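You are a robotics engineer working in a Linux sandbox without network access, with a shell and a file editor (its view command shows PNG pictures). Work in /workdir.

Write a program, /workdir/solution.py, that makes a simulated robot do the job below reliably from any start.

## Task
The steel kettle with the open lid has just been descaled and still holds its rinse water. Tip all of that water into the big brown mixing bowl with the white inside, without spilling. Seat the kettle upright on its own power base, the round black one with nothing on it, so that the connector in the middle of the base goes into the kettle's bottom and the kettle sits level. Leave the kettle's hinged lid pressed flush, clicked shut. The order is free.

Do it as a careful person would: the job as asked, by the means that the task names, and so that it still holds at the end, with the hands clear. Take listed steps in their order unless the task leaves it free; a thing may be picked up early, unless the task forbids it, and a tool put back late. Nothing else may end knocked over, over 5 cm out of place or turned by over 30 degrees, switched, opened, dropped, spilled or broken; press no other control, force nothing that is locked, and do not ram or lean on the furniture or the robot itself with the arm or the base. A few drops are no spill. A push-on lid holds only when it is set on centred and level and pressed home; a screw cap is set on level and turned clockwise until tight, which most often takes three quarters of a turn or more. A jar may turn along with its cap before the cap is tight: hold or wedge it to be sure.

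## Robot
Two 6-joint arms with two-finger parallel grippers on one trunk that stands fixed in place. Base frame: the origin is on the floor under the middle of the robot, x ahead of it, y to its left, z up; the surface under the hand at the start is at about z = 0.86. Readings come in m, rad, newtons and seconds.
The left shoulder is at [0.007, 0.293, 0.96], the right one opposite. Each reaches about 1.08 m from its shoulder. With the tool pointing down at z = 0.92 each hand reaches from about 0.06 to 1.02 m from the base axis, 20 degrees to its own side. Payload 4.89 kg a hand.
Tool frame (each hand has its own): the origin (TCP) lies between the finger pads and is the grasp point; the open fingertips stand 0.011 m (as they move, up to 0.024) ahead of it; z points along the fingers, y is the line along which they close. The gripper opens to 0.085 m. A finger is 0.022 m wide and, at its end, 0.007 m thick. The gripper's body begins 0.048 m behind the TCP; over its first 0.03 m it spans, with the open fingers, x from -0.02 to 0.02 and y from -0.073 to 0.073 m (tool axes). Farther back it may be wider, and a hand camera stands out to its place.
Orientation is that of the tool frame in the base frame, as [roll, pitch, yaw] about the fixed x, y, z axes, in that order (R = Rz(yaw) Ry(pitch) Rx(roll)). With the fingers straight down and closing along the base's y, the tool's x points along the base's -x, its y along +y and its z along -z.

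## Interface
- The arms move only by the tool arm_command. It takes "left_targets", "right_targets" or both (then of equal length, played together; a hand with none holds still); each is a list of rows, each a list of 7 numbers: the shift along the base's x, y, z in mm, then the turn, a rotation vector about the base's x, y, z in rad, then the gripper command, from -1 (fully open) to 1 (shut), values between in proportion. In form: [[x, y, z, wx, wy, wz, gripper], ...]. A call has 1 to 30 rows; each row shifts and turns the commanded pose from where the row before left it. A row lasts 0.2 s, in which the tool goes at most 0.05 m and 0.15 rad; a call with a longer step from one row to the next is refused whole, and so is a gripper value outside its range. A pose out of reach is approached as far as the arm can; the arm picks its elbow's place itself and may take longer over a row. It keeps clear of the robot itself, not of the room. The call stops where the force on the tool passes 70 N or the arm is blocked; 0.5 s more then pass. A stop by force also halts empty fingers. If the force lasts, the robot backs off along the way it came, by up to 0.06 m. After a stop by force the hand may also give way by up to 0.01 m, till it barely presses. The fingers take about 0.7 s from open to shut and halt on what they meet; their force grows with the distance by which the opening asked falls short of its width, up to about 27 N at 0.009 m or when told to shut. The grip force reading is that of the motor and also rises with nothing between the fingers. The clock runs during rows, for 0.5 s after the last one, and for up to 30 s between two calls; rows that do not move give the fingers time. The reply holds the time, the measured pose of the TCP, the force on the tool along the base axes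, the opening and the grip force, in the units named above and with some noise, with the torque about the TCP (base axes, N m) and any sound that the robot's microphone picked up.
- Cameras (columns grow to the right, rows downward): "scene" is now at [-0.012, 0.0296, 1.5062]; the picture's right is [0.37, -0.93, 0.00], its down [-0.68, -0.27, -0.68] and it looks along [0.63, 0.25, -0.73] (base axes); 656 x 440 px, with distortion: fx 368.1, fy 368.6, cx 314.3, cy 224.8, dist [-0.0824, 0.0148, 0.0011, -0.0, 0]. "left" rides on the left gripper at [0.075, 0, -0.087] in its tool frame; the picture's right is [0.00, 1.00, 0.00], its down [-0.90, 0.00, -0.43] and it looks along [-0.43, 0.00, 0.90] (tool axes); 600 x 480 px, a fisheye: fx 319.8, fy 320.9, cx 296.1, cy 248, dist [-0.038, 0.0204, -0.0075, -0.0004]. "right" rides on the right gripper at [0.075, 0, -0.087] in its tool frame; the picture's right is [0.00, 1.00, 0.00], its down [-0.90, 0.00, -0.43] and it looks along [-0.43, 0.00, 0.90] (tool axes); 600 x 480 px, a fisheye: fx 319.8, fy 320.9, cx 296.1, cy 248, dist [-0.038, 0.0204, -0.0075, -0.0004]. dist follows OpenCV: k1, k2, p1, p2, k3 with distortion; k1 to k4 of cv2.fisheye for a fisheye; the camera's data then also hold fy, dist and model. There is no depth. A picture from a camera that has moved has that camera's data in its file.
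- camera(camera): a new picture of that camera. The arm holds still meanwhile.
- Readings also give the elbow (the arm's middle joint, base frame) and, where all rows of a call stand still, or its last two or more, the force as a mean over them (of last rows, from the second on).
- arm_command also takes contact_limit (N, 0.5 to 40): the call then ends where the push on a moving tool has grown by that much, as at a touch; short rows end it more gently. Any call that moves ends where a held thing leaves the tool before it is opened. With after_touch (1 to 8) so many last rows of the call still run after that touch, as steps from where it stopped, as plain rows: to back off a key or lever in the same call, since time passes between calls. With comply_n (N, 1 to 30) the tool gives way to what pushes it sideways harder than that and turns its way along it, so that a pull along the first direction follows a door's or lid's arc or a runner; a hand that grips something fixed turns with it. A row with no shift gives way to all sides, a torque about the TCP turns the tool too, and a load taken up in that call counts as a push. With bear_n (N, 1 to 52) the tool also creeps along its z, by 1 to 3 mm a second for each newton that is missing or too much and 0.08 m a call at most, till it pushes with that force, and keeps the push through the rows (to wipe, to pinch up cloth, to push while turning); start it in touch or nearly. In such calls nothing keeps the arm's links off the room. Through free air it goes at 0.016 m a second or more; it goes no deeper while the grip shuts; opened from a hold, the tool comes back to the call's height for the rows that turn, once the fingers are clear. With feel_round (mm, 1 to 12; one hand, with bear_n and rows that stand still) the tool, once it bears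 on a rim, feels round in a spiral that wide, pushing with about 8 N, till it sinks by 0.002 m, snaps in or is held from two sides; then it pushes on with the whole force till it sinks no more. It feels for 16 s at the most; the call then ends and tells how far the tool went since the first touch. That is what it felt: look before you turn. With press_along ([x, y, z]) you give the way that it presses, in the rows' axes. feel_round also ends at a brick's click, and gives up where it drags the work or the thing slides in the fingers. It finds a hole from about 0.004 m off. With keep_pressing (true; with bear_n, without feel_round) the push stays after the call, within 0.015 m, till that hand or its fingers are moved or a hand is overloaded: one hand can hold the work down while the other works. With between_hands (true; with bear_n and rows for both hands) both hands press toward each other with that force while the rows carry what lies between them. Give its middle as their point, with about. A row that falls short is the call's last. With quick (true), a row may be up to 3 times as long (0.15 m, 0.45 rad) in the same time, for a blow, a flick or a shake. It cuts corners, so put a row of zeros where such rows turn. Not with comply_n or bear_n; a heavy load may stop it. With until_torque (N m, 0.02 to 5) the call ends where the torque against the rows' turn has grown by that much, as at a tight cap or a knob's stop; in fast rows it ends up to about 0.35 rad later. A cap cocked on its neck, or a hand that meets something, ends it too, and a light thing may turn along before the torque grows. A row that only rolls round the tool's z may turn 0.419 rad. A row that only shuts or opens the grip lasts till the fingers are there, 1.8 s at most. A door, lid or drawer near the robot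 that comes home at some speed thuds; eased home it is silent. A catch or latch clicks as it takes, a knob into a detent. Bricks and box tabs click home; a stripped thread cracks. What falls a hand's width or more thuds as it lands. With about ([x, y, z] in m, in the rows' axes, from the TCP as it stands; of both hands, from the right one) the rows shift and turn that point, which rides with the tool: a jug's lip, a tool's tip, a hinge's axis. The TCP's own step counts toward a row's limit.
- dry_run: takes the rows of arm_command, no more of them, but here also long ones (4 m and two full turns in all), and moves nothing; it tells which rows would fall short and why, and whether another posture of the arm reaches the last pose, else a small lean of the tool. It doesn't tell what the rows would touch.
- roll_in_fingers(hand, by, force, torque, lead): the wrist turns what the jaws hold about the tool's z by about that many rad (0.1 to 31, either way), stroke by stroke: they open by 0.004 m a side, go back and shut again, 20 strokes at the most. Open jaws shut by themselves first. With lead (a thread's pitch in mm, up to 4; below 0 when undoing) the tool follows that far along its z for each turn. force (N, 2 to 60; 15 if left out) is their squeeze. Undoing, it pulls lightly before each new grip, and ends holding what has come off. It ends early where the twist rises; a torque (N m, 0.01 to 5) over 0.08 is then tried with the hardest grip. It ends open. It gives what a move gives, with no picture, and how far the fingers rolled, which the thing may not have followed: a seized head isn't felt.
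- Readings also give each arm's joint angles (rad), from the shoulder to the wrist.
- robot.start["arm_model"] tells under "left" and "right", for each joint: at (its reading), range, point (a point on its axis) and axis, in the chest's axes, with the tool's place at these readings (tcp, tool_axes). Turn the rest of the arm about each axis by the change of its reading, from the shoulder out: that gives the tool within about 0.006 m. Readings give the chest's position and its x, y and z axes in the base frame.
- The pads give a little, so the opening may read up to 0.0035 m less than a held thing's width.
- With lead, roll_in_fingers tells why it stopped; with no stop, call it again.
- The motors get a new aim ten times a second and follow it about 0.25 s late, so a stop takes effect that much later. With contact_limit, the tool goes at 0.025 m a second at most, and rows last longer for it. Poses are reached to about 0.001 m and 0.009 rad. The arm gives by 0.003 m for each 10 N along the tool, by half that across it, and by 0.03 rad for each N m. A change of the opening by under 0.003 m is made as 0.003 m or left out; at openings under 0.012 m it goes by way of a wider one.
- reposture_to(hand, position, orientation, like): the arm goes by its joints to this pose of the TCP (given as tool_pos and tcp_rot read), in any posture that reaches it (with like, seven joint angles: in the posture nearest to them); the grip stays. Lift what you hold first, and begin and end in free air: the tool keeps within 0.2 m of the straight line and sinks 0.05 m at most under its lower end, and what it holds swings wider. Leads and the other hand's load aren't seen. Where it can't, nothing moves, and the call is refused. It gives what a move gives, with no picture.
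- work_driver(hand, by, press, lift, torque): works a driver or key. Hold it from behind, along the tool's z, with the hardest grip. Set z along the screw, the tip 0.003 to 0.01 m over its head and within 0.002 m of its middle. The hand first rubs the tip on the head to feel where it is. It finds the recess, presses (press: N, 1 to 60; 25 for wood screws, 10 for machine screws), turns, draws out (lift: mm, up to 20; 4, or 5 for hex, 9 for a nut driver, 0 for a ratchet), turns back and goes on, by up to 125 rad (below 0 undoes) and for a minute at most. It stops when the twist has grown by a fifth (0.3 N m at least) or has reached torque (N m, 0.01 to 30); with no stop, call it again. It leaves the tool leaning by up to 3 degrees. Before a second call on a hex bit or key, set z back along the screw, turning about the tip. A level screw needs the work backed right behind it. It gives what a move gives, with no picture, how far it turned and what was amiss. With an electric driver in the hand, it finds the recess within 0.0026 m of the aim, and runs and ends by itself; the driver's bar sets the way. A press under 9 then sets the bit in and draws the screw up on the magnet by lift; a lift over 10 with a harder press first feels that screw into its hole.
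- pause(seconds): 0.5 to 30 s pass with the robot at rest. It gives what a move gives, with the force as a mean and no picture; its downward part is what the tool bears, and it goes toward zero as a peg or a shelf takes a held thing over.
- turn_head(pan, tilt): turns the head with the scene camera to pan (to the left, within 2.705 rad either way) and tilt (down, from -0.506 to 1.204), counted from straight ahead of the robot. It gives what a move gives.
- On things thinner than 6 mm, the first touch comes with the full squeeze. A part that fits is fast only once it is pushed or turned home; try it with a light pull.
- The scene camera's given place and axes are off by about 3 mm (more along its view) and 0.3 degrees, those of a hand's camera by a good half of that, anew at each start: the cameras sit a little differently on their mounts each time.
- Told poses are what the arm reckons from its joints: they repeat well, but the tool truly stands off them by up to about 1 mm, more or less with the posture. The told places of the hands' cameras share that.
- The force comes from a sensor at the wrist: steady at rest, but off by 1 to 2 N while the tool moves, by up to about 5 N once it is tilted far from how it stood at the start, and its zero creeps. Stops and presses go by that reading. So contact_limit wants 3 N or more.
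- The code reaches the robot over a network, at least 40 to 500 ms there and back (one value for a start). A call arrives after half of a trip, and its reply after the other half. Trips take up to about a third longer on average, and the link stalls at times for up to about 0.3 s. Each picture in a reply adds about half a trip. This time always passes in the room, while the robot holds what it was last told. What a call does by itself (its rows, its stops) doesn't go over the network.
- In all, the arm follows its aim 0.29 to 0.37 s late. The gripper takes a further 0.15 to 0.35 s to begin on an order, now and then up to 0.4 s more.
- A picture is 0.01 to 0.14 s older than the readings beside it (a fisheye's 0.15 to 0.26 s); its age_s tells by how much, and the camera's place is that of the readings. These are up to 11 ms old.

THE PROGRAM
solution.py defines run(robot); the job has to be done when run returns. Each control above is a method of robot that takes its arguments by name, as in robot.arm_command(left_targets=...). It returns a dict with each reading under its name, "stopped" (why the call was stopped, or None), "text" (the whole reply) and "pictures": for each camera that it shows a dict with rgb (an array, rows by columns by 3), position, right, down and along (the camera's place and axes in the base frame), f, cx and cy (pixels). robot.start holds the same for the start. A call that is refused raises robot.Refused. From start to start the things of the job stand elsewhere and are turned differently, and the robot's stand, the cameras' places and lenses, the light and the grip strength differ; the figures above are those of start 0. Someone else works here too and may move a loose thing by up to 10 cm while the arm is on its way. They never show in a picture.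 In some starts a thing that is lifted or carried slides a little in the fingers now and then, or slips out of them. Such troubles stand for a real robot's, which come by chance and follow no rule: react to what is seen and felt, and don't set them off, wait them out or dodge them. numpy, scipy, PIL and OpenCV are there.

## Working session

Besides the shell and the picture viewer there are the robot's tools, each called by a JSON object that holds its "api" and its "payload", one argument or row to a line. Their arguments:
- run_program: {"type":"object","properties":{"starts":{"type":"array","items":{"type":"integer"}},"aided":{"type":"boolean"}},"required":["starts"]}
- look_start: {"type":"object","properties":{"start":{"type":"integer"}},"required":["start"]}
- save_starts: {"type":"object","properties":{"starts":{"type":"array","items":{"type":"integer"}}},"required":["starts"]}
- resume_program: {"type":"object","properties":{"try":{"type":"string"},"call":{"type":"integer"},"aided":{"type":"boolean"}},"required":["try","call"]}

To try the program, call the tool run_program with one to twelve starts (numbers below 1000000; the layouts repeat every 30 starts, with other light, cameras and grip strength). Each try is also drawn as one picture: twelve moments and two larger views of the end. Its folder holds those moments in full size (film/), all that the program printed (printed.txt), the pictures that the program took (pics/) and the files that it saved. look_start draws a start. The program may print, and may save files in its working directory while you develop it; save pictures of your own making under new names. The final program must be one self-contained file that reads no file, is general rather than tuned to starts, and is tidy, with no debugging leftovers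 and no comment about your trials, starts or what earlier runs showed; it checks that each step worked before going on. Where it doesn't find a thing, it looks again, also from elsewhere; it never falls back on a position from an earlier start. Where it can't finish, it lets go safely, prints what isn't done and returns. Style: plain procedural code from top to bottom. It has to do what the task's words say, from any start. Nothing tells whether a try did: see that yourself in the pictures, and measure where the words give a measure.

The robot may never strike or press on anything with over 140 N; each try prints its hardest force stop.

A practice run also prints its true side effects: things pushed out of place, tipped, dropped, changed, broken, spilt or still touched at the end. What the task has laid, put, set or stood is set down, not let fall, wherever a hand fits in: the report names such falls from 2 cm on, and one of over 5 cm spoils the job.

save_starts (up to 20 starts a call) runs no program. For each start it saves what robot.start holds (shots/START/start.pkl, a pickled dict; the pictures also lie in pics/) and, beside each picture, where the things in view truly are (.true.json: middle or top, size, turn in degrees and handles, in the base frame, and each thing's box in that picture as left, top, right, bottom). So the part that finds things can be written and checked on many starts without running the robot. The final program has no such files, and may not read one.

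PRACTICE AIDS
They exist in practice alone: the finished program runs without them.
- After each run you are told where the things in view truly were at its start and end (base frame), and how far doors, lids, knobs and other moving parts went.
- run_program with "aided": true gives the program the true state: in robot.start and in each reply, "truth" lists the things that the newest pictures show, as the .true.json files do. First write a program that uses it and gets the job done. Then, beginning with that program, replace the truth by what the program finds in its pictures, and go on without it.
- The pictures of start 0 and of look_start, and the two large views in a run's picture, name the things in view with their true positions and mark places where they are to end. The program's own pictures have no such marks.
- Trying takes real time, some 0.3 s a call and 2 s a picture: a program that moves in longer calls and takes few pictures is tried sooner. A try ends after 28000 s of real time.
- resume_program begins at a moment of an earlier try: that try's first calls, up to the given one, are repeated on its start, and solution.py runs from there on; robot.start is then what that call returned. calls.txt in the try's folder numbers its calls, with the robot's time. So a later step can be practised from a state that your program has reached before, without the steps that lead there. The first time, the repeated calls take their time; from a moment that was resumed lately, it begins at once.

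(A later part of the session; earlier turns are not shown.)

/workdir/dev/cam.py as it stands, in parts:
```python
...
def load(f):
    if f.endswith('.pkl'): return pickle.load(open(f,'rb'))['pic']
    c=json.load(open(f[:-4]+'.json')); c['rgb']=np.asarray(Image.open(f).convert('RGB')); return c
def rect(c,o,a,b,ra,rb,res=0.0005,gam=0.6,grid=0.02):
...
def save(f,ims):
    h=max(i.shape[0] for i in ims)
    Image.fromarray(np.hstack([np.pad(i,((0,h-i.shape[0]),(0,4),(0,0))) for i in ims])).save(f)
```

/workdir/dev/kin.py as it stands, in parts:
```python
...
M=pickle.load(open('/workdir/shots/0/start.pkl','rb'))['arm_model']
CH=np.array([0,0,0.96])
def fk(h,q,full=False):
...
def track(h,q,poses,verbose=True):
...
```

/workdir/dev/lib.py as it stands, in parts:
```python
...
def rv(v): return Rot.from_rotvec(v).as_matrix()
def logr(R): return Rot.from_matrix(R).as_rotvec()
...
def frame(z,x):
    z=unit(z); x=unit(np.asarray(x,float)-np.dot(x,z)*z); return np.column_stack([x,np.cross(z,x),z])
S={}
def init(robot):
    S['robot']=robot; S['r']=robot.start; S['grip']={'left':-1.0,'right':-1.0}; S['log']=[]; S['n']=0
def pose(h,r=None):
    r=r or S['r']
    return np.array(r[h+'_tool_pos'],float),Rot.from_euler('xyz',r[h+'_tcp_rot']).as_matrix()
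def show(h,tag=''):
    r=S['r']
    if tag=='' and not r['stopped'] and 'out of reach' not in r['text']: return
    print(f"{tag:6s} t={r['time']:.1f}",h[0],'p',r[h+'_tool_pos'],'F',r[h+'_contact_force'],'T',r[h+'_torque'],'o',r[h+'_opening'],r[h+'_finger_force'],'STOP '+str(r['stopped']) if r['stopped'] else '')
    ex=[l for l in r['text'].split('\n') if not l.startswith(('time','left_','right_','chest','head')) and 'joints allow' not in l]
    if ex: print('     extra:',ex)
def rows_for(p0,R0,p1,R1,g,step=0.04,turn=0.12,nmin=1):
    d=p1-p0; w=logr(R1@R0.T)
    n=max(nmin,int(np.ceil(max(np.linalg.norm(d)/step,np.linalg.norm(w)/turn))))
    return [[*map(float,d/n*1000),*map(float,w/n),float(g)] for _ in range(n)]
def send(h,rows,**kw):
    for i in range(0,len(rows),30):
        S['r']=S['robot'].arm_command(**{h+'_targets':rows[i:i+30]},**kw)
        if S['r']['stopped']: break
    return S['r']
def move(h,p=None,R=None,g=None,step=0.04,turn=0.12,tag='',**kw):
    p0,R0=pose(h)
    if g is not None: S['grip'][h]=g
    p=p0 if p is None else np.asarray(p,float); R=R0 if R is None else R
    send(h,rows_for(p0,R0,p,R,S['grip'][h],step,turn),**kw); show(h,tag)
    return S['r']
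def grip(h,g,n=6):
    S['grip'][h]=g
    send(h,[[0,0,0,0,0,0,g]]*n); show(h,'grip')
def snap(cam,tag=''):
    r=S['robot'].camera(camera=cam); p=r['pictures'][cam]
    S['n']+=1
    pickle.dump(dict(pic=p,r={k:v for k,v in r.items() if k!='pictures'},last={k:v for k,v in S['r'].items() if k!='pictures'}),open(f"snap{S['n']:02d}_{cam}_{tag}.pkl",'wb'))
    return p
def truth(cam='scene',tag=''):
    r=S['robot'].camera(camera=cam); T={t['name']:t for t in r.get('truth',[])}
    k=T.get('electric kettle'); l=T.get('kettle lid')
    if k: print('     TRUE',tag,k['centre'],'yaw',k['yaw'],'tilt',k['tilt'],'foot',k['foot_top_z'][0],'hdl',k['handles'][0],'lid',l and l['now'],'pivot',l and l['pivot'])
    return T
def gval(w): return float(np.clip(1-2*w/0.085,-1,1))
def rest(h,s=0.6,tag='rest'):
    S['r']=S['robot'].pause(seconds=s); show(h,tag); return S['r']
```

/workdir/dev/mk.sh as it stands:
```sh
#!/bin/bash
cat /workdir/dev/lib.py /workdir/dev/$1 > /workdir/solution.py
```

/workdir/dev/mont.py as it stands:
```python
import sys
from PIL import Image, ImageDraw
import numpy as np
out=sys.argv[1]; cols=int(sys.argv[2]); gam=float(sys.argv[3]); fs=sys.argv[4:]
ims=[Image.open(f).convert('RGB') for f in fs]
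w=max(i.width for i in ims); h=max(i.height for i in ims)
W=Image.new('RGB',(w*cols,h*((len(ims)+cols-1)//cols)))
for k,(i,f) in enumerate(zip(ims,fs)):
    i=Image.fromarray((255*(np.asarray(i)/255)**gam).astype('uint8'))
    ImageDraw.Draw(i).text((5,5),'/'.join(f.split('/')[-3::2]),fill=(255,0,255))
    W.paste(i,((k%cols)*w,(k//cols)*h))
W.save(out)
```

{"api": "run_program", "payload": {
  "starts": [0],
  "aided": true
}}

```text
start 0: the program ran to its end; ended at 43 s after 34 calls; force stops 0; side effects: kettle is still touched; picture: runs/005_start0/film.png
truly, at the start (base frame, m): electric kettle middle [0.49, -0.083, 0.97], turned -90.0 degrees; mixing bowl middle [0.483, 0.468, 0.91], turned -66.0 degrees; kettle base top [0.76, -0.275, 0.877], turned -90.0 degrees; kettle lid middle [0.491, -0.104, 1.138], turned to 81.8 degrees (shut 0.0, open 82.0); kettle switch middle [0.392, -0.107, 0.882], turned to 0.0 degrees (shut 0.0, open 14.0)
truly, at the end (base frame, m): electric kettle middle [0.483, -0.085, 0.979], turned -87.0 degrees; mixing bowl middle [0.483, 0.468, 0.91], turned -66.0 degrees; kettle base top [0.76, -0.275, 0.877], turned -90.0 degrees; kettle lid middle [0.495, -0.105, 1.147], turned to 81.8 degrees (shut 0.0, open 82.0); kettle switch middle [0.381, -0.115, 0.897], turned to 0.0 degrees (shut 0.0, open 14.0); coffee pot switch middle [0.658, -0.062, 0.898], turned to -0.0 degrees (shut 0.0, open 14.0); electric coffee pot middle [0.75, -0.062, 0.961], turned -78.0 degrees; top stack drawer middle [0.553, -0.164, 0.707], slid to 0.0 (shut 0.0, open 0.351); kettle base middle [0.76, -0.275, 0.871], turned -102.0 degrees; coffee pot base middle [0.74, -0.015, 0.871], turned -78.0 degrees; kettle base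 cord middle [0.893, -0.174, 0.886]; kettle base plug middle [0.931, -0.15, 0.985], turned -90.0 degrees
truly, parts that move: kettle lid turns from 0 (shut) to 82 (open) degrees: 81.8 at the start, 81.8 to 81.9 on the way, 81.8 at the end; kettle switch turns from 0 (shut) to 14 (open) degrees: 0 at the start, 0 to 0 on the way, 0 at the end; coffee pot switch turns from 0 (shut) to 14 (open) degrees: -0 at the start, -0 to -0 on the way, -0 at the end; top stack drawer slides from 0 (shut) to 351 (open) mm: 0 at the start, 0 to 0 on the way, 0 at the end
pre    t=5.2 r p [0.4268, -0.1852, 1.0689] F [-0.5, -0.2, 1.6] T [-0.01, 0.09, 0.08] o 0.0452 0.0 
in     t=9.7 r p [0.4868, -0.1757, 1.008] F [-1.2, -0.1, 1.0] T [-0.03, -0.03, 0.06] o 0.0452 0.1 
rest   t=10.9 r p [0.4867, -0.1757, 1.008] F [-1.0, 0.0, 1.2] T [-0.04, 0.01, 0.05] o 0.0452 0.0 
grip   t=13.6 r p [0.4867, -0.176, 1.0081] F [-0.6, -2.5, 1.8] T [-0.79, -0.03, 0.1] o 0.0279 26.7 
rest   t=14.9 r p [0.4867, -0.176, 1.0081] F [-0.4, -2.6, 1.8] T [-0.77, -0.02, 0.11] o 0.0279 26.4 
     TRUE  [0.49, -0.083, 0.97] yaw -90.0 tilt 0 foot 0.859 hdl [0.49, -0.177, 1.0] lid 81.9 pivot [0.49, -0.115, 1.079]
rest   t=18.5 r p [0.4865, -0.1759, 1.0205] F [-1.1, -0.1, -10.0] T [-1.18, -0.08, 0.06] o 0.0296 27.0 
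     TRUE  [0.483, -0.084, 0.981] yaw -87.0 tilt 3 foot 0.867 hdl [0.49, -0.177, 1.011] lid 81.8 pivot [0.491, -0.114, 1.09]
rest   t=21.6 r p [0.4861, -0.176, 1.032] F [-1.2, 0.1, -9.8] T [-1.19, -0.08, 0.03] o 0.0296 26.8 
     TRUE  [0.483, -0.084, 0.993] yaw -87.0 tilt 3 foot 0.878 hdl [0.49, -0.177, 1.023] lid 81.8 pivot [0.491, -0.114, 1.101]
rest   t=24.8 r p [0.4867, -0.1761, 1.0442] F [-0.3, -0.3, -9.8] T [-1.15, 0.02, 0.07] o 0.0296 26.7 
     TRUE  [0.483, -0.084, 1.005] yaw -87.0 tilt 3 foot 0.89 hdl [0.49, -0.177, 1.035] lid 81.8 pivot [0.491, -0.114, 1.113]
rest   t=28.0 r p [0.4864, -0.1765, 1.0561] F [-0.2, 0.1, -9.8] T [-1.19, 0.04, 0.01] o 0.0296 26.2 
     TRUE  [0.483, -0.084, 1.017] yaw -87.0 tilt 3 foot 0.902 hdl [0.49, -0.177, 1.047] lid 81.8 pivot [0.491, -0.114, 1.126]
rest   t=31.2 r p [0.4862, -0.1764, 1.0676] F [-0.6, -0.1, -10.2] T [-1.16, -0.04, 0.04] o 0.0296 27.2 
     TRUE  [0.483, -0.084, 1.028] yaw -87.0 tilt 3 foot 0.913 hdl [0.49, -0.177, 1.058] lid 81.8 pivot [0.491, -0.114, 1.137]
rest   t=37.4 r p [0.4862, -0.1765, 1.0676] F [-0.6, -0.2, -10.0] T [-1.16, -0.02, 0.04] o 0.0296 27.0 
     TRUE  [0.483, -0.084, 1.028] yaw -87.0 tilt 4 foot 0.913 hdl [0.49, -0.177, 1.058] lid 81.8 pivot [0.491, -0.114, 1.137]
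rest   t=42.4 r p [0.4865, -0.1765, 1.0189] F [-1.1, 0.1, -9.2] T [-1.19, 0.0, 0.05] o 0.0296 27.1 
     TRUE  [0.483, -0.085, 0.979] yaw -87.0 tilt 4 foot 0.863 hdl [0.49, -0.178, 1.01] lid 81.8 pivot [0.491, -0.114, 1.088]
```

```bash
cd /workdir; D=$(ls -d runs/* | tail -1); head -c 600 $D/printed.txt; python3 dev/mont.py /tmp/m.png 2 0.6 $(ls $D/pics/*right.png | tail -4 | sed 2d) $(ls $D/pics/*scene.png | tail -2 | head -1)
```

```text
pre    t=5.2 r p [0.4268, -0.1852, 1.0689] F [-0.5, -0.2, 1.6] T [-0.01, 0.09, 0.08] o 0.0452 0.0 
in     t=9.7 r p [0.4868, -0.1757, 1.008] F [-1.2, -0.1, 1.0] T [-0.03, -0.03, 0.06] o 0.0452 0.1 
rest   t=10.9 r p [0.4867, -0.1757, 1.008] F [-1.0, 0.0, 1.2] T [-0.04, 0.01, 0.05] o 0.0452 0.0 
grip   t=13.6 r p [0.4867, -0.176, 1.0081] F [-0.6, -2.5, 1.8] T [-0.79, -0.03, 0.1] o 0.0279 26.7 
rest   t=14.9 r p [0.4867, -0.176, 1.0081] F [-0.4, -2.6, 1.8] T [-0.77, -0.02, 0.11] o 0.0279 26.4 
     TRUE  [0.49, -0.083, 0.97] yaw -90.0 tilt 0 foot 0.859 hdl [0.49, -0.177, 1.0] lid 81.9 pivot [0.4
```

View /tmp/m.png

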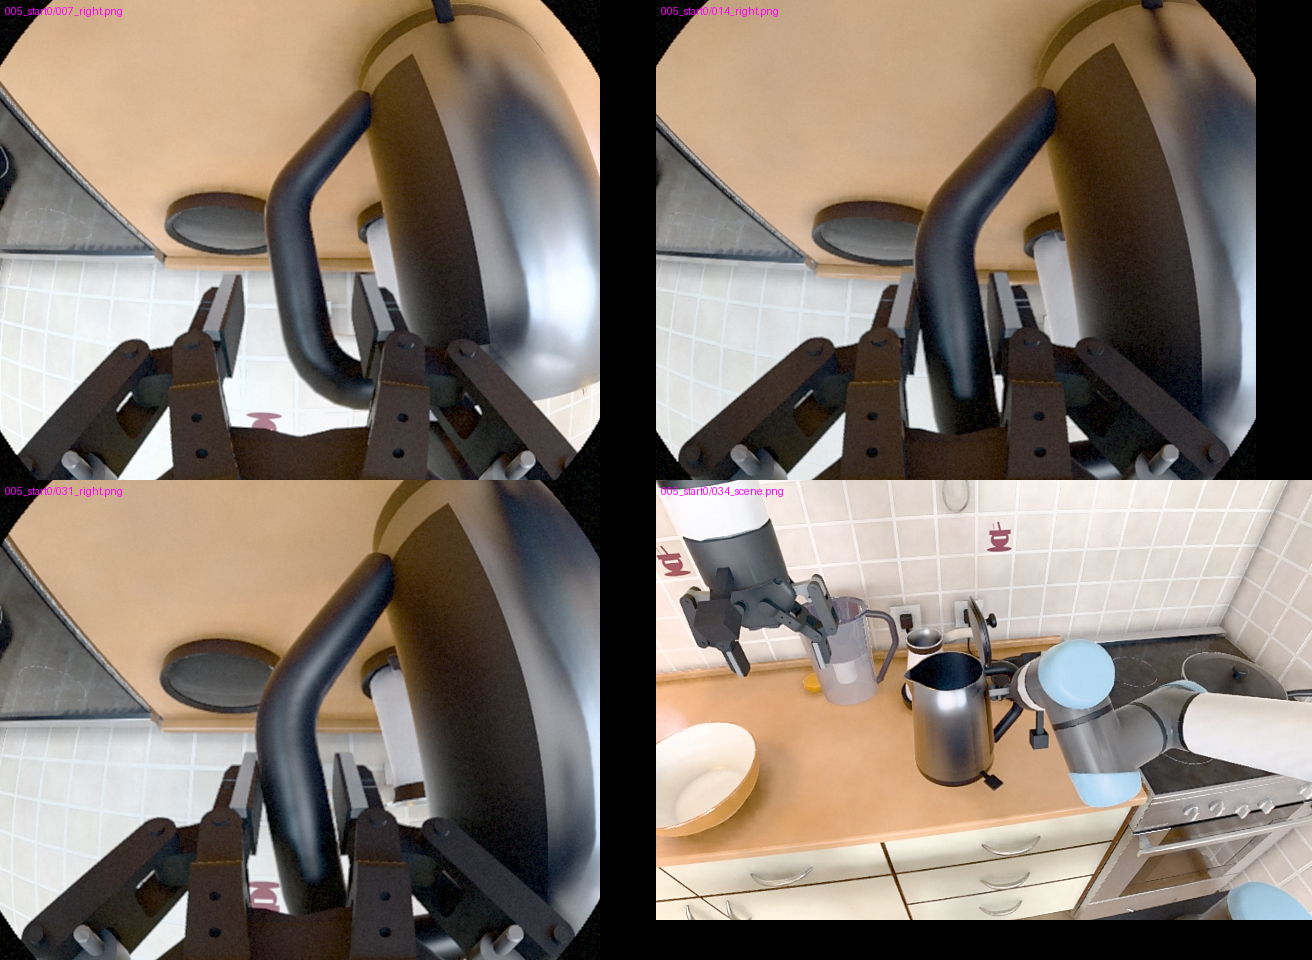

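```bash
cd /workdir/dev && python3 - <<'E'
from cam import *
R='/workdir/runs/005_start0/'
o=[0.49,-0.05,0.86]
a=rect(load(R+'snap01_right_pre.pkl'),o,[0,-1,0],[0,0,1],(0.02,0.16),(-0.02,0.26),0.0004,grid=0.01)
b=rect(load('/workdir/runs/002_start0/snap05_right_A2.pkl'),[0.49,-0.174,0.86],[1,0,0],[0,0,1],(-0.04,0.04),(-0.02,0.26),0.0004,grid=0.01)
c=load('/workdir/runs/002_start0/snap01_scene_up.pkl')
save('/tmp/m.png',[a,b,c['rgb']])
print({k:v for k,v in c.items() if k!='rgb'})
E
```

```text
{'position': array([ 0.0069, -0.0093,  1.5524]), 'right': array([-0.0992, -0.9951,  0.    ]), 'down': array([-0.2926,  0.0292, -0.9558]), 'along': array([ 0.9511, -0.0948, -0.2941]), 'f': 368.1, 'cx': 314.3, 'cy': 224.8, 'fy': 368.6, 'dist': array([-0.0824,  0.0148,  0.0011, -0.    ,  0.    ]), 'model': 'radial', 'age_s': 0.034}
```

View /tmp/m.png

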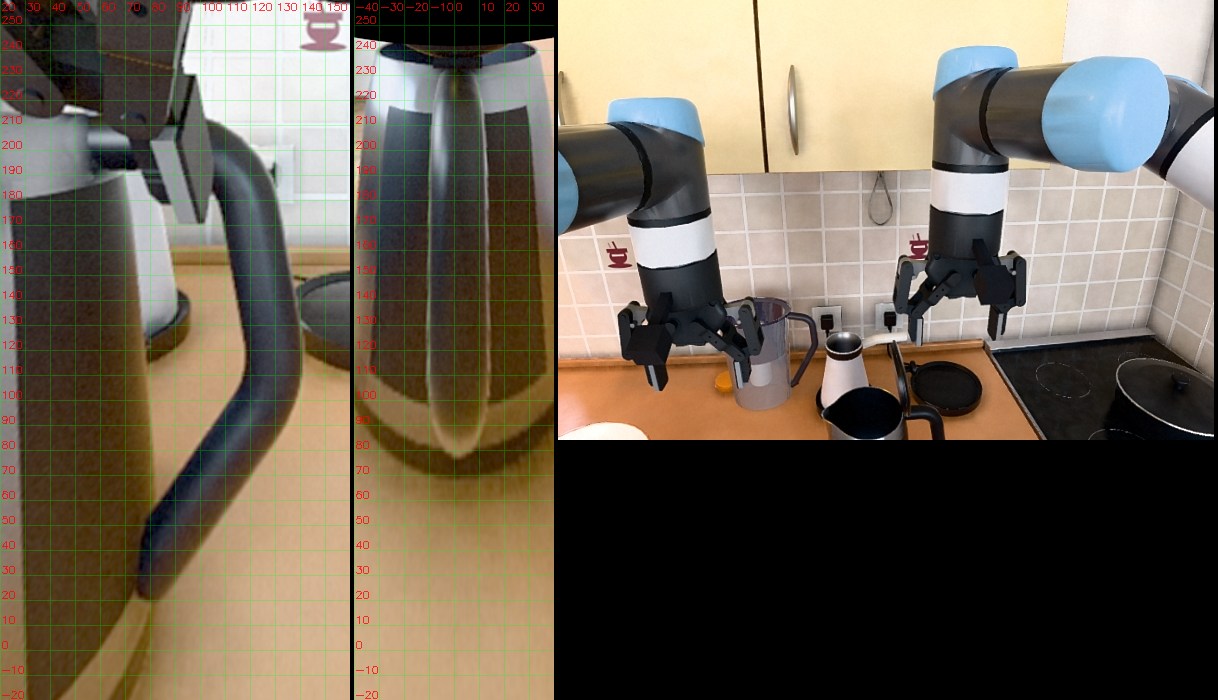

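```bash
cd /workdir/dev && cat > plan.py <<'E'
from kin import *
np.set_printoptions(suppress=True,linewidth=200,precision=3)
def Rz(a): return rv([0,0,a])
def Ry(a): return rv([0,a,0])
def grasp(pitch,lean=7.5,zg=0.14):
    a=np.radians(pitch)
    return np.array([-0.126+(zg-0.14)*0.13,0,zg]),Ry(np.radians(lean))@frame([0,-np.cos(a),-np.sin(a)],[0,1,0])
LIP=np.array([0.077,0,0.22])
def seg(a,b,n=6): return a+np.linspace(0,1,n)[:,None]*(b-a)
def body(h,q):
    P,T,pts,axs=fk(h,q,True); wc=P-0.242*T[:,2]
    fore=seg(pts[3],pts[4],8); wr=np.vstack([seg(pts[4],pts[5],3),seg(pts[5],wc,3),seg(wc,P-0.09*T[:,2],4),[P+T@[0.075,0,-0.087]]])
    up=seg(pts[1],pts[3]+(pts[1]-pts[0])*[1,1,0],8)
    return up,fore,wr
def clear(h,q,dx=0,dy=0):
    up,fore,wr=body(h,q); A=np.vstack([fore,wr])
    cab=np.min(np.hypot(np.maximum(0.62+dx-A[:,0],0),np.maximum(1.44-A[:,2],0)))-0.06
    tab=np.min(A[:,2])-0.86-0.06
    d=np.minimum(np.linalg.norm(wr[:,None]-up[None],axis=2).min(),np.linalg.norm(wr-(np.array(M[h]['point'][0])+CH),axis=1).min())-0.11
    trunk=np.min(np.hypot(np.maximum(wr[:,0]-0.15,0),np.maximum(wr[:,2]-0.83,0)))-0.06
    jug=np.min(np.hypot(np.maximum(np.hypot(A[:,0]-0.78-dx,A[:,1]-0.17-dy)-0.1,0),np.maximum(A[:,2]-1.11,0)))-0.06
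    pot=np.min(np.hypot(np.maximum(np.hypot(A[:,0]-0.75-dx,A[:,1]+0.06-dy)-0.11,0),np.maximum(A[:,2]-1.07,0)))-0.05
    return np.array([cab,tab,d,trunk,jug,pot])
if __name__=='__main__':
    h='left'; q0=M[h]['at']
    for pitch in (45,58):
        gp,gR=grasp(pitch)
        print('pitch',pitch)
        for kx,ky in ((0.44,-0.1),(0.49,-0.05),(0.54,-0.1),(0.49,0.0)):
            K=Rz(np.pi/2); p=np.array([kx,ky,0.86])+K@gp; R=K@gR
            q,o=track(h,q0,[('pre',p-0.1*R[:,2],R),('grasp',p,R)],False); print(' grasp',kx,ky,[ (a[0].round(2),round(a[1],3),a[2],clear(h,a[0],kx-0.49,ky+0.05)) for a in o][0])
        qg=q
        for bx,by in ((0.45,0.39),(0.52,0.27),(0.61,0.54),(0.47,0.48),(0.61,0.3),(0.45,0.58),(0.7,0.6)):
            print(' bowl',bx,by)
            for psi in (0,20,40,60,75,90,110,130):
                K=Rz(np.radians(psi)); L=np.array([bx,by,1.02])-0.03*K[:,0]; P=[]
                for t in (0,40,60,80,100,115):
                    Q=K@Ry(np.radians(t)); l=L+[0,0,max(0,(70-t)/70*0.18)]
                    P.append((str(t),l+Q@(gp-LIP),Q@gR))
                q,o=track(h,qg,P,False)
                Q=np.array([a[0] for a in o]); C=np.array([clear(h,a[0]) for a in o]).min(0)
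                print(f'   psi {psi:4d} err {max(a[1] for a in o):.3f} lim {int(any(a[2] for a in o))} sin {min(a[3] for a in o):.2f} elbow {Q[:,3].max():.2f} w1 {Q[:,4].min():.1f}..{Q[:,4].max():.1f} w3 {Q[:,6].min():.1f}..{Q[:,6].max():.1f}',C.round(2))
E
python3 plan.py | head -130 | awk 'NR<=5 || NR>=69'
```

```text
pitch 45
 grasp 0.44 -0.1 (array([1.14, 0.41, 0.  , 1.58, 2.48, 2.22, 1.02]), np.float64(0.0), False, array([0.324, 0.159, 0.282, 0.21 , 0.337, 0.253]))
 grasp 0.49 -0.05 (array([1.02, 0.35, 0.  , 1.68, 2.6 , 2.16, 0.9 ]), np.float64(0.0), False, array([0.339, 0.159, 0.28 , 0.233, 0.347, 0.253]))
 grasp 0.54 -0.1 (array([1.  , 0.49, 0.  , 1.48, 2.55, 2.15, 0.87]), np.float64(0.0), False, array([0.342, 0.159, 0.282, 0.262, 0.349, 0.253]))
 grasp 0.49 0.0 (array([0.97, 0.25, 0.  , 1.82, 2.67, 2.13, 0.85]), np.float64(0.0), False, array([0.345, 0.159, 0.27 , 0.233, 0.351, 0.253]))
pitch 58
 grasp 0.44 -0.1 (array([1.04, 0.38, 0.  , 1.47, 2.25, 1.98, 0.99]), np.float64(0.0), False, array([0.253, 0.198, 0.282, 0.255, 0.307, 0.228]))
 grasp 0.49 -0.05 (array([0.93, 0.32, 0.  , 1.56, 2.33, 1.94, 0.88]), np.float64(0.0), False, array([0.268, 0.198, 0.282, 0.278, 0.317, 0.228]))
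 grasp 0.54 -0.1 (array([0.92, 0.47, 0.  , 1.34, 2.27, 1.93, 0.87]), np.float64(0.0), False, array([0.27 , 0.198, 0.282, 0.307, 0.319, 0.228]))
 grasp 0.49 0.0 (array([0.88, 0.22, 0.  , 1.7 , 2.38, 1.91, 0.83]), np.float64(0.0), False, array([0.275, 0.198, 0.279, 0.278, 0.323, 0.228]))
 bowl 0.45 0.39
   psi    0 err 0.000 lim 0 sin 0.84 elbow 2.05 w1 -0.2..0.7 w3 -2.7..-1.3 [0.11 0.21 0.11 0.27 0.23 0.42]
   psi   20 err 0.000 lim 0 sin 0.84 elbow 2.09 w1 -0.2..0.6 w3 -2.4..-1.5 [0.13 0.21 0.08 0.27 0.26 0.44]
   psi   40 err 0.000 lim 0 sin 0.82 elbow 2.21 w1 -0.2..1.1 w3 -1.6..-1.4 [0.16 0.21 0.09 0.27 0.28 0.45]
   psi   60 err 0.000 lim 0 sin 0.58 elbow 2.31 w1 -0.2..2.0 w3 -1.8..-0.3 [0.2  0.21 0.08 0.28 0.3  0.39]
   psi   75 err 0.000 lim 0 sin 0.35 elbow 2.29 w1 -0.3..2.3 w3 -2.0..0.1 [0.23 0.21 0.07 0.29 0.28 0.33]
   psi   90 err 0.000 lim 0 sin 0.10 elbow 2.43 w1 -0.5..2.5 w3 -2.2..0.5 [0.25 0.21 0.06 0.28 0.23 0.28]
   psi  110 err 0.000 lim 1 sin 0.26 elbow 2.51 w1 2.4..5.4 w3 0.7..3.4 [0.19 0.2  0.06 0.24 0.16 0.22]
   psi  130 err 0.000 lim 1 sin 0.63 elbow 2.58 w1 2.3..4.9 w3 0.9..2.6 [0.12 0.14 0.03 0.18 0.09 0.17]
 bowl 0.52 0.27
   psi    0 err 0.000 lim 0 sin 0.84 elbow 2.07 w1 -0.3..1.0 w3 -2.1..-1.5 [0.07 0.21 0.09 0.29 0.09 0.28]
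   psi   20 err 0.000 lim 0 sin 0.80 elbow 2.18 w1 -0.3..1.4 w3 -1.6..-1.3 [0.09 0.21 0.09 0.28 0.14 0.3 ]
   psi   40 err 0.000 lim 0 sin 0.55 elbow 2.22 w1 -0.4..2.0 w3 -1.8..-0.5 [0.12 0.21 0.1  0.29 0.16 0.32]
   psi   60 err 0.000 lim 0 sin 0.23 elbow 2.17 w1 -0.5..2.4 w3 -2.2..-0.0 [0.15 0.21 0.1  0.3  0.18 0.28]
   psi   75 err 0.000 lim 1 sin 0.06 elbow 2.31 w1 2.4..5.5 w3 0.3..3.6 [0.21 0.21 0.1  0.29 0.19 0.23]
   psi   90 err 0.000 lim 1 sin 0.33 elbow 2.27 w1 2.4..5.1 w3 0.5..3.0 [0.2  0.17 0.11 0.3  0.17 0.18]
   psi  110 err 0.000 lim 1 sin 0.70 elbow 2.30 w1 2.3..4.8 w3 0.8..2.4 [0.13 0.13 0.1  0.25 0.12 0.12]
   psi  130 err 0.000 lim 0 sin 0.90 elbow 2.37 w1 2.1..4.7 w3 1.1..2.0 [0.07 0.12 0.1  0.24 0.06 0.06]
 bowl 0.61 0.54
   psi    0 err 0.006 lim 1 sin 0.84 elbow 1.76 w1 -0.9..1.0 w3 -2.5..-1.3 [0.04 0.14 0.11 0.34 0.28 0.51]
   psi   20 err 0.000 lim 0 sin 0.84 elbow 1.92 w1 -0.6..1.1 w3 -2.2..-1.4 [0.06 0.21 0.09 0.32 0.3  0.52]
   psi   40 err 0.000 lim 0 sin 0.84 elbow 2.06 w1 -0.5..1.4 w3 -1.6..-1.6 [0.07 0.21 0.08 0.33 0.3  0.46]
   psi   60 err 0.000 lim 0 sin 0.63 elbow 2.12 w1 -0.5..1.9 w3 -1.8..-0.8 [0.1  0.21 0.09 0.35 0.23 0.38]
   psi   75 err 0.000 lim 0 sin 0.41 elbow 2.09 w1 -0.6..2.3 w3 -2.0..-0.4 [0.12 0.21 0.1  0.38 0.18 0.33]
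   psi   90 err 0.000 lim 0 sin 0.15 elbow 2.04 w1 -0.8..2.4 w3 -2.4..0.0 [0.12 0.21 0.11 0.39 0.12 0.29]
   psi  110 err 0.000 lim 1 sin 0.23 elbow 2.06 w1 2.4..5.1 w3 0.3..3.2 [0.07 0.18 0.13 0.31 0.07 0.24]
   psi  130 err 0.000 lim 0 sin 0.60 elbow 2.06 w1 2.3..4.8 w3 0.6..2.5 [0.06 0.14 0.15 0.26 0.02 0.22]
 bowl 0.47 0.48
   psi    0 err 0.000 lim 0 sin 0.84 elbow 1.99 w1 -0.2..0.9 w3 -2.8..-1.3 [0.1  0.21 0.12 0.28 0.29 0.49]
   psi   20 err 0.000 lim 0 sin 0.84 elbow 2.07 w1 -0.2..0.7 w3 -2.5..-1.4 [0.12 0.21 0.11 0.27 0.32 0.51]
   psi   40 err 0.000 lim 0 sin 0.84 elbow 2.13 w1 -0.2..0.8 w3 -2.0..-1.5 [0.15 0.21 0.1  0.27 0.33 0.5 ]
   psi   60 err 0.000 lim 0 sin 0.71 elbow 2.28 w1 -0.2..1.6 w3 -1.7..-0.9 [0.19 0.21 0.09 0.28 0.32 0.43]
   psi   75 err 0.000 lim 0 sin 0.51 elbow 2.28 w1 -0.3..2.1 w3 -1.8..-0.3 [0.22 0.21 0.09 0.3  0.28 0.37]
   psi   90 err 0.000 lim 0 sin 0.27 elbow 2.28 w1 -0.4..2.3 w3 -2.1..0.1 [0.24 0.21 0.08 0.29 0.22 0.32]
   psi  110 err 0.000 lim 1 sin 0.08 elbow 2.47 w1 2.4..5.6 w3 0.5..3.7 [0.17 0.2  0.07 0.24 0.15 0.27]
   psi  130 err 0.000 lim 1 sin 0.45 elbow 2.45 w1 2.3..5.1 w3 0.8..2.9 [0.1  0.16 0.07 0.19 0.1  0.22]
 bowl 0.61 0.3
   psi    0 err 0.000 lim 0 sin 0.84 elbow 1.96 w1 -0.6..1.2 w3 -2.0..-1.5 [0.04 0.21 0.09 0.34 0.08 0.28]
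   psi   20 err 0.000 lim 0 sin 0.81 elbow 2.08 w1 -0.5..1.5 w3 -1.6..-1.4 [0.07 0.21 0.08 0.32 0.1  0.3 ]
   psi   40 err 0.000 lim 0 sin 0.56 elbow 2.12 w1 -0.5..2.1 w3 -1.8..-0.7 [0.08 0.21 0.1  0.33 0.12 0.28]
   psi   60 err 0.000 lim 0 sin 0.25 elbow 2.02 w1 -0.7..2.4 w3 -2.2..-0.1 [0.1  0.21 0.11 0.35 0.13 0.22]
   psi   75 err 0.000 lim 0 sin 0.06 elbow 2.16 w1 2.4..3.2 w3 0.2..0.9 [0.15 0.2  0.22 0.31 0.12 0.17]
   psi   90 err 0.000 lim 1 sin 0.32 elbow 2.05 w1 2.4..5.0 w3 0.4..3.0 [0.12 0.17 0.13 0.35 0.09 0.13]
   psi  110 err 0.000 lim 0 sin 0.68 elbow 2.06 w1 2.3..4.7 w3 0.7..2.4 [0.07 0.13 0.15 0.32 0.05 0.07]
   psi  130 err 0.000 lim 0 sin 0.91 elbow 2.14 w1 2.1..4.6 w3 1.0..2.1 [0.06 0.12 0.14 0.3  0.01 0.04]
 bowl 0.45 0.58
   psi    0 err 0.000 lim 0 sin 0.84 elbow 1.90 w1 -0.3..0.9 w3 -2.9..-1.2 [0.11 0.21 0.12 0.27 0.39 0.59]
   psi   20 err 0.000 lim 0 sin 0.84 elbow 2.01 w1 -0.2..0.8 w3 -2.7..-1.3 [0.13 0.21 0.12 0.27 0.41 0.6 ]
   psi   40 err 0.000 lim 0 sin 0.84 elbow 2.08 w1 -0.2..0.8 w3 -2.4..-1.4 [0.16 0.21 0.1  0.27 0.42 0.58]
   psi   60 err 0.000 lim 0 sin 0.84 elbow 2.18 w1 -0.2..1.1 w3 -1.6..-1.6 [0.21 0.21 0.1  0.28 0.39 0.51]
   psi   75 err 0.000 lim 0 sin 0.69 elbow 2.28 w1 -0.2..1.7 w3 -1.7..-0.8 [0.24 0.21 0.09 0.29 0.33 0.45]
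   psi   90 err 0.000 lim 0 sin 0.48 elbow 2.27 w1 -0.3..2.1 w3 -1.9..-0.2 [0.25 0.21 0.09 0.28 0.27 0.4 ]
   psi  110 err 0.000 lim 0 sin 0.16 elbow 2.35 w1 -0.5..2.4 w3 -2.2..0.3 [0.19 0.21 0.08 0.26 0.2  0.35]
   psi  130 err 0.000 lim 1 sin 0.21 elbow 2.44 w1 2.4..5.4 w3 0.6..3.4 [0.12 0.2  0.08 0.23 0.16 0.31]
 bowl 0.7 0.6
   psi    0 err 0.104 lim 0 sin 0.84 elbow 1.51 w1 -0.6..1.1 w3 -2.5..-1.3 [0.01 0.17 0.1  0.4  0.29 0.51]
   psi   20 err 0.082 lim 0 sin 0.84 elbow 1.72 w1 -0.8..1.2 w3 -2.1..-1.4 [0.03 0.17 0.09 0.38 0.31 0.54]
```

```bash
cd /workdir/dev && cat > plan2.py <<'E'
from plan import *
h='left'; q0=M[h]['at']
gp,gR=grasp(55)
for kx,ky in ((0.44,-0.1),(0.54,-0.1),(0.49,0.0)):
    K=Rz(np.pi/2); p=np.array([kx,ky,0.86])+K@gp; R=K@gR
    qg,o=track(h,q0,[('pre',p-0.1*R[:,2],R),('grasp',p,R)],False)
    print(kx,ky)
    for psi in (-90,-60,-40,-20,0,20,45,70,90):
        K=Rz(np.radians(psi)); B=np.array([kx+0.27,ky-0.225,0.877])
        q,o=track(h,qg,[('a',np.array([kx,ky,0.92])+K@gp,K@gR),('b',B+[0,0,0.04]+K@gp,K@gR),('c',B+K@gp,K@gR),('d',B+K@gp-0.08*(K@gR)[:,2],K@gR)],False)
        Q=np.array([a[0] for a in o]); C=np.array([clear(h,a[0],kx-0.49,ky+0.05) for a in o]).min(0)
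        print(f'   psi {psi:4d} err {max(a[1] for a in o):.3f} lim {int(any(a[2] for a in o))} sin {min(a[3] for a in o):.2f} elbow {Q[:,3].min():.2f} w1 {Q[:,4].min():.1f}..{Q[:,4].max():.1f} w3 {Q[:,6].min():.1f}..{Q[:,6].max():.1f}',C.round(2))
E
python3 plan2.py
```

```text
0.44 -0.1
   psi  -90 err 0.204 lim 0 sin 0.81 elbow 0.19 w1 0.8..1.0 w3 -2.7..-2.6 [ 0.07  0.08  0.28  0.4   0.03 -0.05]
   psi  -60 err 0.095 lim 1 sin 0.81 elbow -0.26 w1 0.7..1.3 w3 -2.2..-2.1 [ 0.1   0.11  0.28  0.35  0.01 -0.05]
   psi  -40 err 0.034 lim 1 sin 0.81 elbow -0.21 w1 0.9..1.5 w3 -1.8..-1.7 [ 0.09  0.13  0.28  0.31  0.03 -0.05]
   psi  -20 err 0.000 lim 0 sin 0.81 elbow 0.57 w1 1.5..1.9 w3 -1.3..-1.3 [ 0.1   0.13  0.26  0.27  0.05 -0.05]
   psi    0 err 0.000 lim 0 sin 0.85 elbow 0.76 w1 1.9..2.3 w3 -0.8..-0.8 [ 0.1   0.13  0.25  0.25  0.05 -0.01]
   psi   20 err 0.000 lim 0 sin 0.93 elbow 0.71 w1 2.1..2.6 w3 -0.4..-0.3 [0.1  0.13 0.25 0.23 0.09 0.03]
   psi   45 err 0.000 lim 0 sin 0.93 elbow 0.31 w1 2.1..2.7 w3 0.1..0.2 [0.11 0.13 0.27 0.23 0.14 0.04]
   psi   70 err 0.048 lim 1 sin 0.93 elbow -0.13 w1 1.8..2.6 w3 0.5..0.6 [0.13 0.11 0.28 0.24 0.17 0.04]
   psi   90 err 0.103 lim 0 sin 0.91 elbow 0.05 w1 1.8..2.4 w3 0.8..0.9 [0.15 0.1  0.28 0.25 0.18 0.04]
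0.54 -0.1
   psi  -90 err 0.274 lim 1 sin 0.81 elbow -0.19 w1 0.6..0.9 w3 -2.7..-2.6 [ 0.07  0.07  0.26  0.48  0.03 -0.05]
   psi  -60 err 0.173 lim 1 sin 0.81 elbow -0.08 w1 0.8..1.2 w3 -2.3..-2.2 [ 0.11  0.09  0.28  0.42  0.04 -0.05]
   psi  -40 err 0.088 lim 1 sin 0.81 elbow 0.28 w1 1.2..1.5 w3 -1.9..-1.8 [ 0.12  0.11  0.28  0.39  0.04 -0.05]
   psi  -20 err 0.040 lim 1 sin 0.81 elbow -0.10 w1 1.1..1.8 w3 -1.5..-1.3 [ 0.11  0.12  0.28  0.35  0.04 -0.05]
   psi    0 err 0.013 lim 1 sin 0.84 elbow -0.22 w1 1.3..2.2 w3 -0.9..-0.8 [ 0.1   0.13  0.27  0.31  0.06 -0.01]
   psi   20 err 0.013 lim 1 sin 0.91 elbow -0.17 w1 1.7..2.5 w3 -0.4..-0.4 [0.1  0.12 0.27 0.29 0.1  0.03]
   psi   45 err 0.045 lim 1 sin 0.95 elbow -0.25 w1 1.7..2.6 w3 0.0..0.1 [0.12 0.09 0.28 0.28 0.15 0.04]
   psi   70 err 0.100 lim 1 sin 0.95 elbow -0.24 w1 1.8..2.5 w3 0.4..0.5 [0.16 0.08 0.28 0.29 0.18 0.05]
   psi   90 err 0.153 lim 1 sin 0.93 elbow -0.19 w1 1.8..2.4 w3 0.7..0.8 [0.18 0.09 0.28 0.32 0.2  0.06]
0.49 0.0
   psi  -90 err 0.193 lim 1 sin 0.81 elbow -0.18 w1 0.5..1.0 w3 -2.8..-2.7 [ 0.07  0.09  0.25  0.44  0.03 -0.05]
   psi  -60 err 0.097 lim 1 sin 0.81 elbow -0.08 w1 0.7..1.2 w3 -2.4..-2.3 [ 0.09  0.11  0.27  0.39  0.04 -0.05]
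   psi  -40 err 0.027 lim 1 sin 0.81 elbow -0.07 w1 0.8..1.4 w3 -2.1..-1.9 [ 0.08  0.13  0.28  0.35  0.07 -0.05]
   psi  -20 err 0.000 lim 0 sin 0.81 elbow 0.68 w1 1.4..1.7 w3 -1.6..-1.4 [ 0.09  0.13  0.26  0.31  0.06 -0.05]
   psi    0 err 0.000 lim 0 sin 0.82 elbow 0.94 w1 1.9..2.1 w3 -1.1..-0.9 [ 0.1   0.13  0.24  0.28  0.07 -0.01]
   psi   20 err 0.000 lim 0 sin 0.89 elbow 0.95 w1 2.2..2.4 w3 -0.5..-0.5 [0.1  0.13 0.23 0.26 0.1  0.03]
   psi   45 err 0.000 lim 0 sin 0.96 elbow 0.76 w1 2.3..2.7 w3 -0.0..0.0 [0.11 0.13 0.25 0.25 0.16 0.04]
   psi   70 err 0.000 lim 1 sin 0.96 elbow -0.00 w1 1.9..2.6 w3 0.4..0.4 [0.11 0.13 0.27 0.26 0.2  0.05]
   psi   90 err 0.051 lim 0 sin 0.94 elbow 0.23 w1 1.9..2.5 w3 0.7..0.8 [0.13 0.11 0.28 0.28 0.21 0.06]
```

```bash
cd /workdir/dev && cat >> lib.py <<'E'
def Rz(a): return rv([0,0,np.radians(a)])
def Ry(a): return rv([0,np.radians(a),0])
def grasp(pitch,lean=7.5,zg=0.14):
    a=np.radians(pitch)
    return np.array([-0.126+(zg-0.14)*0.13,0,zg]),Ry(lean)@frame([0,-np.cos(a),-np.sin(a)],[0,1,0])
LIP=np.array([0.077,0,0.22])
def path(h,poses,step=0.03,turn=0.08,tag='',**kw):
    p0,R0=pose(h); rows=[]
    for p,R in poses:
        rows+=rows_for(p0,R0,np.asarray(p),R,S['grip'][h],step,turn); p0,R0=np.asarray(p),R
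    send(h,rows,**kw); show(h,tag); return S['r']
def kpose(T):
    k=T['electric kettle']; l=T['kettle lid']; c=np.array(k['centre']); hd=np.array(k['handles'][0]); pv=np.array(l['pivot'])
    A=np.array([[-0.0325,0,0.11],[-0.126,0,0.14],[-0.063,0,0.219]]); B=np.array([c,hd,pv])
    if 'kettle switch' in T: A=np.vstack([A,[-0.037,0.064,0.022]]); B=np.vstack([B,T['kettle switch']['pivot']])
    R=Rot.align_vectors(B-B.mean(0),A-A.mean(0))[0].as_matrix()
    return B.mean(0)-R@A.mean(0),R
def inhand(h,tag,gp,gR):
    r=S['robot'].camera(camera='scene'); T={t['name']:t for t in r['truth']}
    if 'electric kettle' not in T or 'kettle lid' not in T: print('   not seen'); return
    o,K=kpose(T); p,R=pose(h,r); Kn=R@gR.T
    print('   inhand',tag,'grip at',(K.T@(p-o)*1000).round(1),'rot',np.degrees(logr(Kn.T@K)).round(1),'K',o.round(3),'tilt',T['electric kettle']['tilt'],'lid',T['kettle lid']['now'],'F',r[h+'_contact_force'],'T',r[h+'_torque'],'o',r[h+'_opening'],r[h+'_finger_force'])
    return T
E
cat > e4.py <<'E'
def run(robot):
    np.set_printoptions(suppress=True,linewidth=200)
    init(robot)
    T={t['name']:t for t in robot.start['truth']}
    o,K=kpose(T); B=np.array(T['mixing bowl']['centre'])
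    S['r']=robot.turn_head(pan=0.2,tilt=0.8)
    move('right',[0.36,-0.5,1.3])
    h='left'; gp,gR=grasp(55,7.5,0.14)
    p,R=o+K@gp,K@gR; z=R[:,2]
    p0,R0=pose(h)
    S['grip'][h]=gval(0.046)
    path(h,[([o[0]-0.17,o[1]+0.05,1.27],R0),([o[0]-0.15,p[1],1.22],R),(p-[0.13,0,-0.05],R)],0.04,0.12); snap(h,'pre')
    move(h,p-[0.05,0,0],R); snap(h,'pre2')
    move(h,p,R,step=0.01,tag='in',contact_limit=8); rest(h); snap(h,'in')
    grip(h,1.0); inhand(h,'shut',gp,gR); snap(h,'shut')
    move(h,p+[0,0,0.03],R,step=0.005); inhand(h,'lift',gp,gR); snap(h,'up'); print(logr(pose(h)[1]@R.T),pose(h)[0]-p)
    for i in range(3): send(h,[[0,0,0,0,0,0,1]]*2); print(logr(pose(h)[1]@R.T),pose(h)[0]-p)
    psi=np.degrees(np.arctan2(B[1]-0.42,B[0]-0.06))+50
    tool=lambda o,K:(o+K@gp,K@gR)
    Kp=Rz(psi); d=Kp[:,0]
    stage=np.array([o[0],B[1]-0.28,0.89])
    path(h,[tool(stage,Rz((90+psi)/2))]); inhand(h,'stage',gp,gR)
    L=np.array([B[0],B[1],0])-0.035*d
    def at(t):
        Q=Kp@Ry(t); l=L.copy(); l[2]=0.961+0.035+ (0.12/np.tan(np.radians(t)) if t<90 else 0)
        return tool(l-Q@LIP,Q)
    path(h,[tool(stage+[0,0,0.11],Kp@Ry(15)),at(45),at(50),at(55),at(60)]); inhand(h,'60',gp,gR)
    for t in range(70,121,10):
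        path(h,[at(t-5),at(t)],turn=0.02); rest(h,1.0,''); inhand(h,str(t),gp,gR)
    snap(h,'poured')
    path(h,[at(t) for t in (100,90,75,60,45)]+[tool(stage+[0,0,0.11],Kp@Ry(15)),tool(stage,Rz((90+psi)/2)),tool(o+[0,0,0.03],K)]); inhand(h,'back',gp,gR)
    move(h,p-[0,0,0.003],R,step=0.005,contact_limit=6,tag='down'); inhand(h,'down',gp,gR)
    grip(h,gval(0.046)); inhand(h,'open',gp,gR)
    move(h,p-[0.08,0,0],R,step=0.02); inhand(h,'away',gp,gR)
    print(truth())
E
./mk.sh e4.py
```

```text
(no output)
```

{"api": "run_program", "payload": {
  "starts": [0],
  "aided": true
}}

```text
start 0: the program crashed; ended at 17 s after 11 calls; force stops 0; side effects: kettle is still touched; picture: runs/006_start0/film.png
truly, at the start (base frame, m): electric kettle middle [0.49, -0.083, 0.97], turned -90.0 degrees; mixing bowl middle [0.483, 0.468, 0.91], turned -66.0 degrees; kettle base top [0.76, -0.275, 0.877], turned -90.0 degrees; kettle lid middle [0.491, -0.104, 1.138], turned to 81.8 degrees (shut 0.0, open 82.0); kettle switch middle [0.392, -0.107, 0.882], turned to 0.0 degrees (shut 0.0, open 14.0)
truly, at the end (base frame, m): electric kettle middle [0.492, -0.082, 0.97], turned -89.0 degrees; mixing bowl middle [0.483, 0.468, 0.91], turned -66.0 degrees; kettle base top [0.76, -0.275, 0.877], turned -90.0 degrees; kettle lid middle [0.493, -0.104, 1.138], turned to 81.9 degrees (shut 0.0, open 82.0); kettle switch middle [0.394, -0.107, 0.882], turned to 0.0 degrees (shut 0.0, open 14.0); coffee pot switch middle [0.658, -0.062, 0.898], turned to -0.0 degrees (shut 0.0, open 14.0); top stack drawer middle [0.553, -0.164, 0.707], slid to 0.0 (shut 0.0, open 0.351); electric coffee pot middle [0.75, -0.062, 0.961], turned -78.0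 degrees; kettle base middle [0.76, -0.275, 0.871], turned -102.0 degrees; coffee pot base middle [0.74, -0.015, 0.871], turned -78.0 degrees; kettle base cord middle [0.893, -0.174, 0.886]; kettle base plug middle [0.931, -0.15, 0.985], turned -90.0 degrees
truly, parts that move: kettle lid turns from 0 (shut) to 82 (open) degrees: 81.8 at the start, 81.8 to 81.9 on the way, 81.9 at the end; kettle switch turns from 0 (shut) to 14 (open) degrees: 0 at the start, 0 to 0 on the way, 0 at the end; coffee pot switch turns from 0 (shut) to 14 (open) degrees: -0 at the start, -0 to -0 on the way, -0 at the end; top stack drawer slides from 0 (shut) to 351 (open) mm: 0 at the start, 0 to 0 on the way, 0 at the end
in     t=12.7 l p [0.4846, -0.1767, 1.0005] F [-1.7, 1.2, 1.4] T [-0.13, -0.1, -0.05] o 0.0464 0.0 STOP stopped in row 6 (left hand): the force on the tool changed by as much as was asked; the commanded pose now lies on the row's line, as far along as the tool got
     extra: ["stopped in row 6 (left hand): the force on the tool changed by as much as was asked; the commanded pose now lies on the row's line, as far along as the tool got"]
rest   t=13.9 l p [0.4847, -0.1764, 1.0007] F [-1.8, 1.2, 1.4] T [-0.14, -0.09, -0.07] o 0.0464 0.1 
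grip   t=16.9 l p [0.4847, -0.1756, 1.0001] F [-0.7, 1.8, 1.4] T [-0.49, 0.05, -0.18] o 0.0243 26.7 
Traceback (most recent call last):
  File "solution.py", line 89, in run
    grip(h,1.0); inhand(h,'shut',gp,gR); snap(h,'shut')
                 ~~~~~~^^^^^^^^^^^^^^^^
  File "solution.py", line 72, in inhand
    o,K=kpose(T); p,R=pose(h,r); Kn=R@gR.T
                      ~~~~^^^^^
  File "solution.py", line 14, in pose
    return np.array(r[h+'_tool_pos'],float),Rot.from_euler('xyz',r[h+'_tcp_rot']).as_matrix()
                    ~^^^^^^^^^^^^^^^
KeyError: 'left_tool_pos'
```

```bash
cd /workdir; D=$(ls -d runs/* | tail -1); head -c 2800 $D/printed.txt; cp $D/film.png /tmp/m.png
```

```text
in     t=12.7 l p [0.4846, -0.1767, 1.0005] F [-1.7, 1.2, 1.4] T [-0.13, -0.1, -0.05] o 0.0464 0.0 STOP stopped in row 6 (left hand): the force on the tool changed by as much as was asked; the commanded pose now lies on the row's line, as far along as the tool got
     extra: ["stopped in row 6 (left hand): the force on the tool changed by as much as was asked; the commanded pose now lies on the row's line, as far along as the tool got"]
rest   t=13.9 l p [0.4847, -0.1764, 1.0007] F [-1.8, 1.2, 1.4] T [-0.14, -0.09, -0.07] o 0.0464 0.1 
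grip   t=16.9 l p [0.4847, -0.1756, 1.0001] F [-0.7, 1.8, 1.4] T [-0.49, 0.05, -0.18] o 0.0243 26.7 
Traceback (most recent call last):
  File "solution.py", line 89, in run
    grip(h,1.0); inhand(h,'shut',gp,gR); snap(h,'shut')
                 ~~~~~~^^^^^^^^^^^^^^^^
  File "solution.py", line 72, in inhand
    o,K=kpose(T); p,R=pose(h,r); Kn=R@gR.T
                      ~~~~^^^^^
  File "solution.py", line 14, in pose
    return np.array(r[h+'_tool_pos'],float),Rot.from_euler('xyz',r[h+'_tcp_rot']).as_matrix()
                    ~^^^^^^^^^^^^^^^
KeyError: 'left_tool_pos'
```

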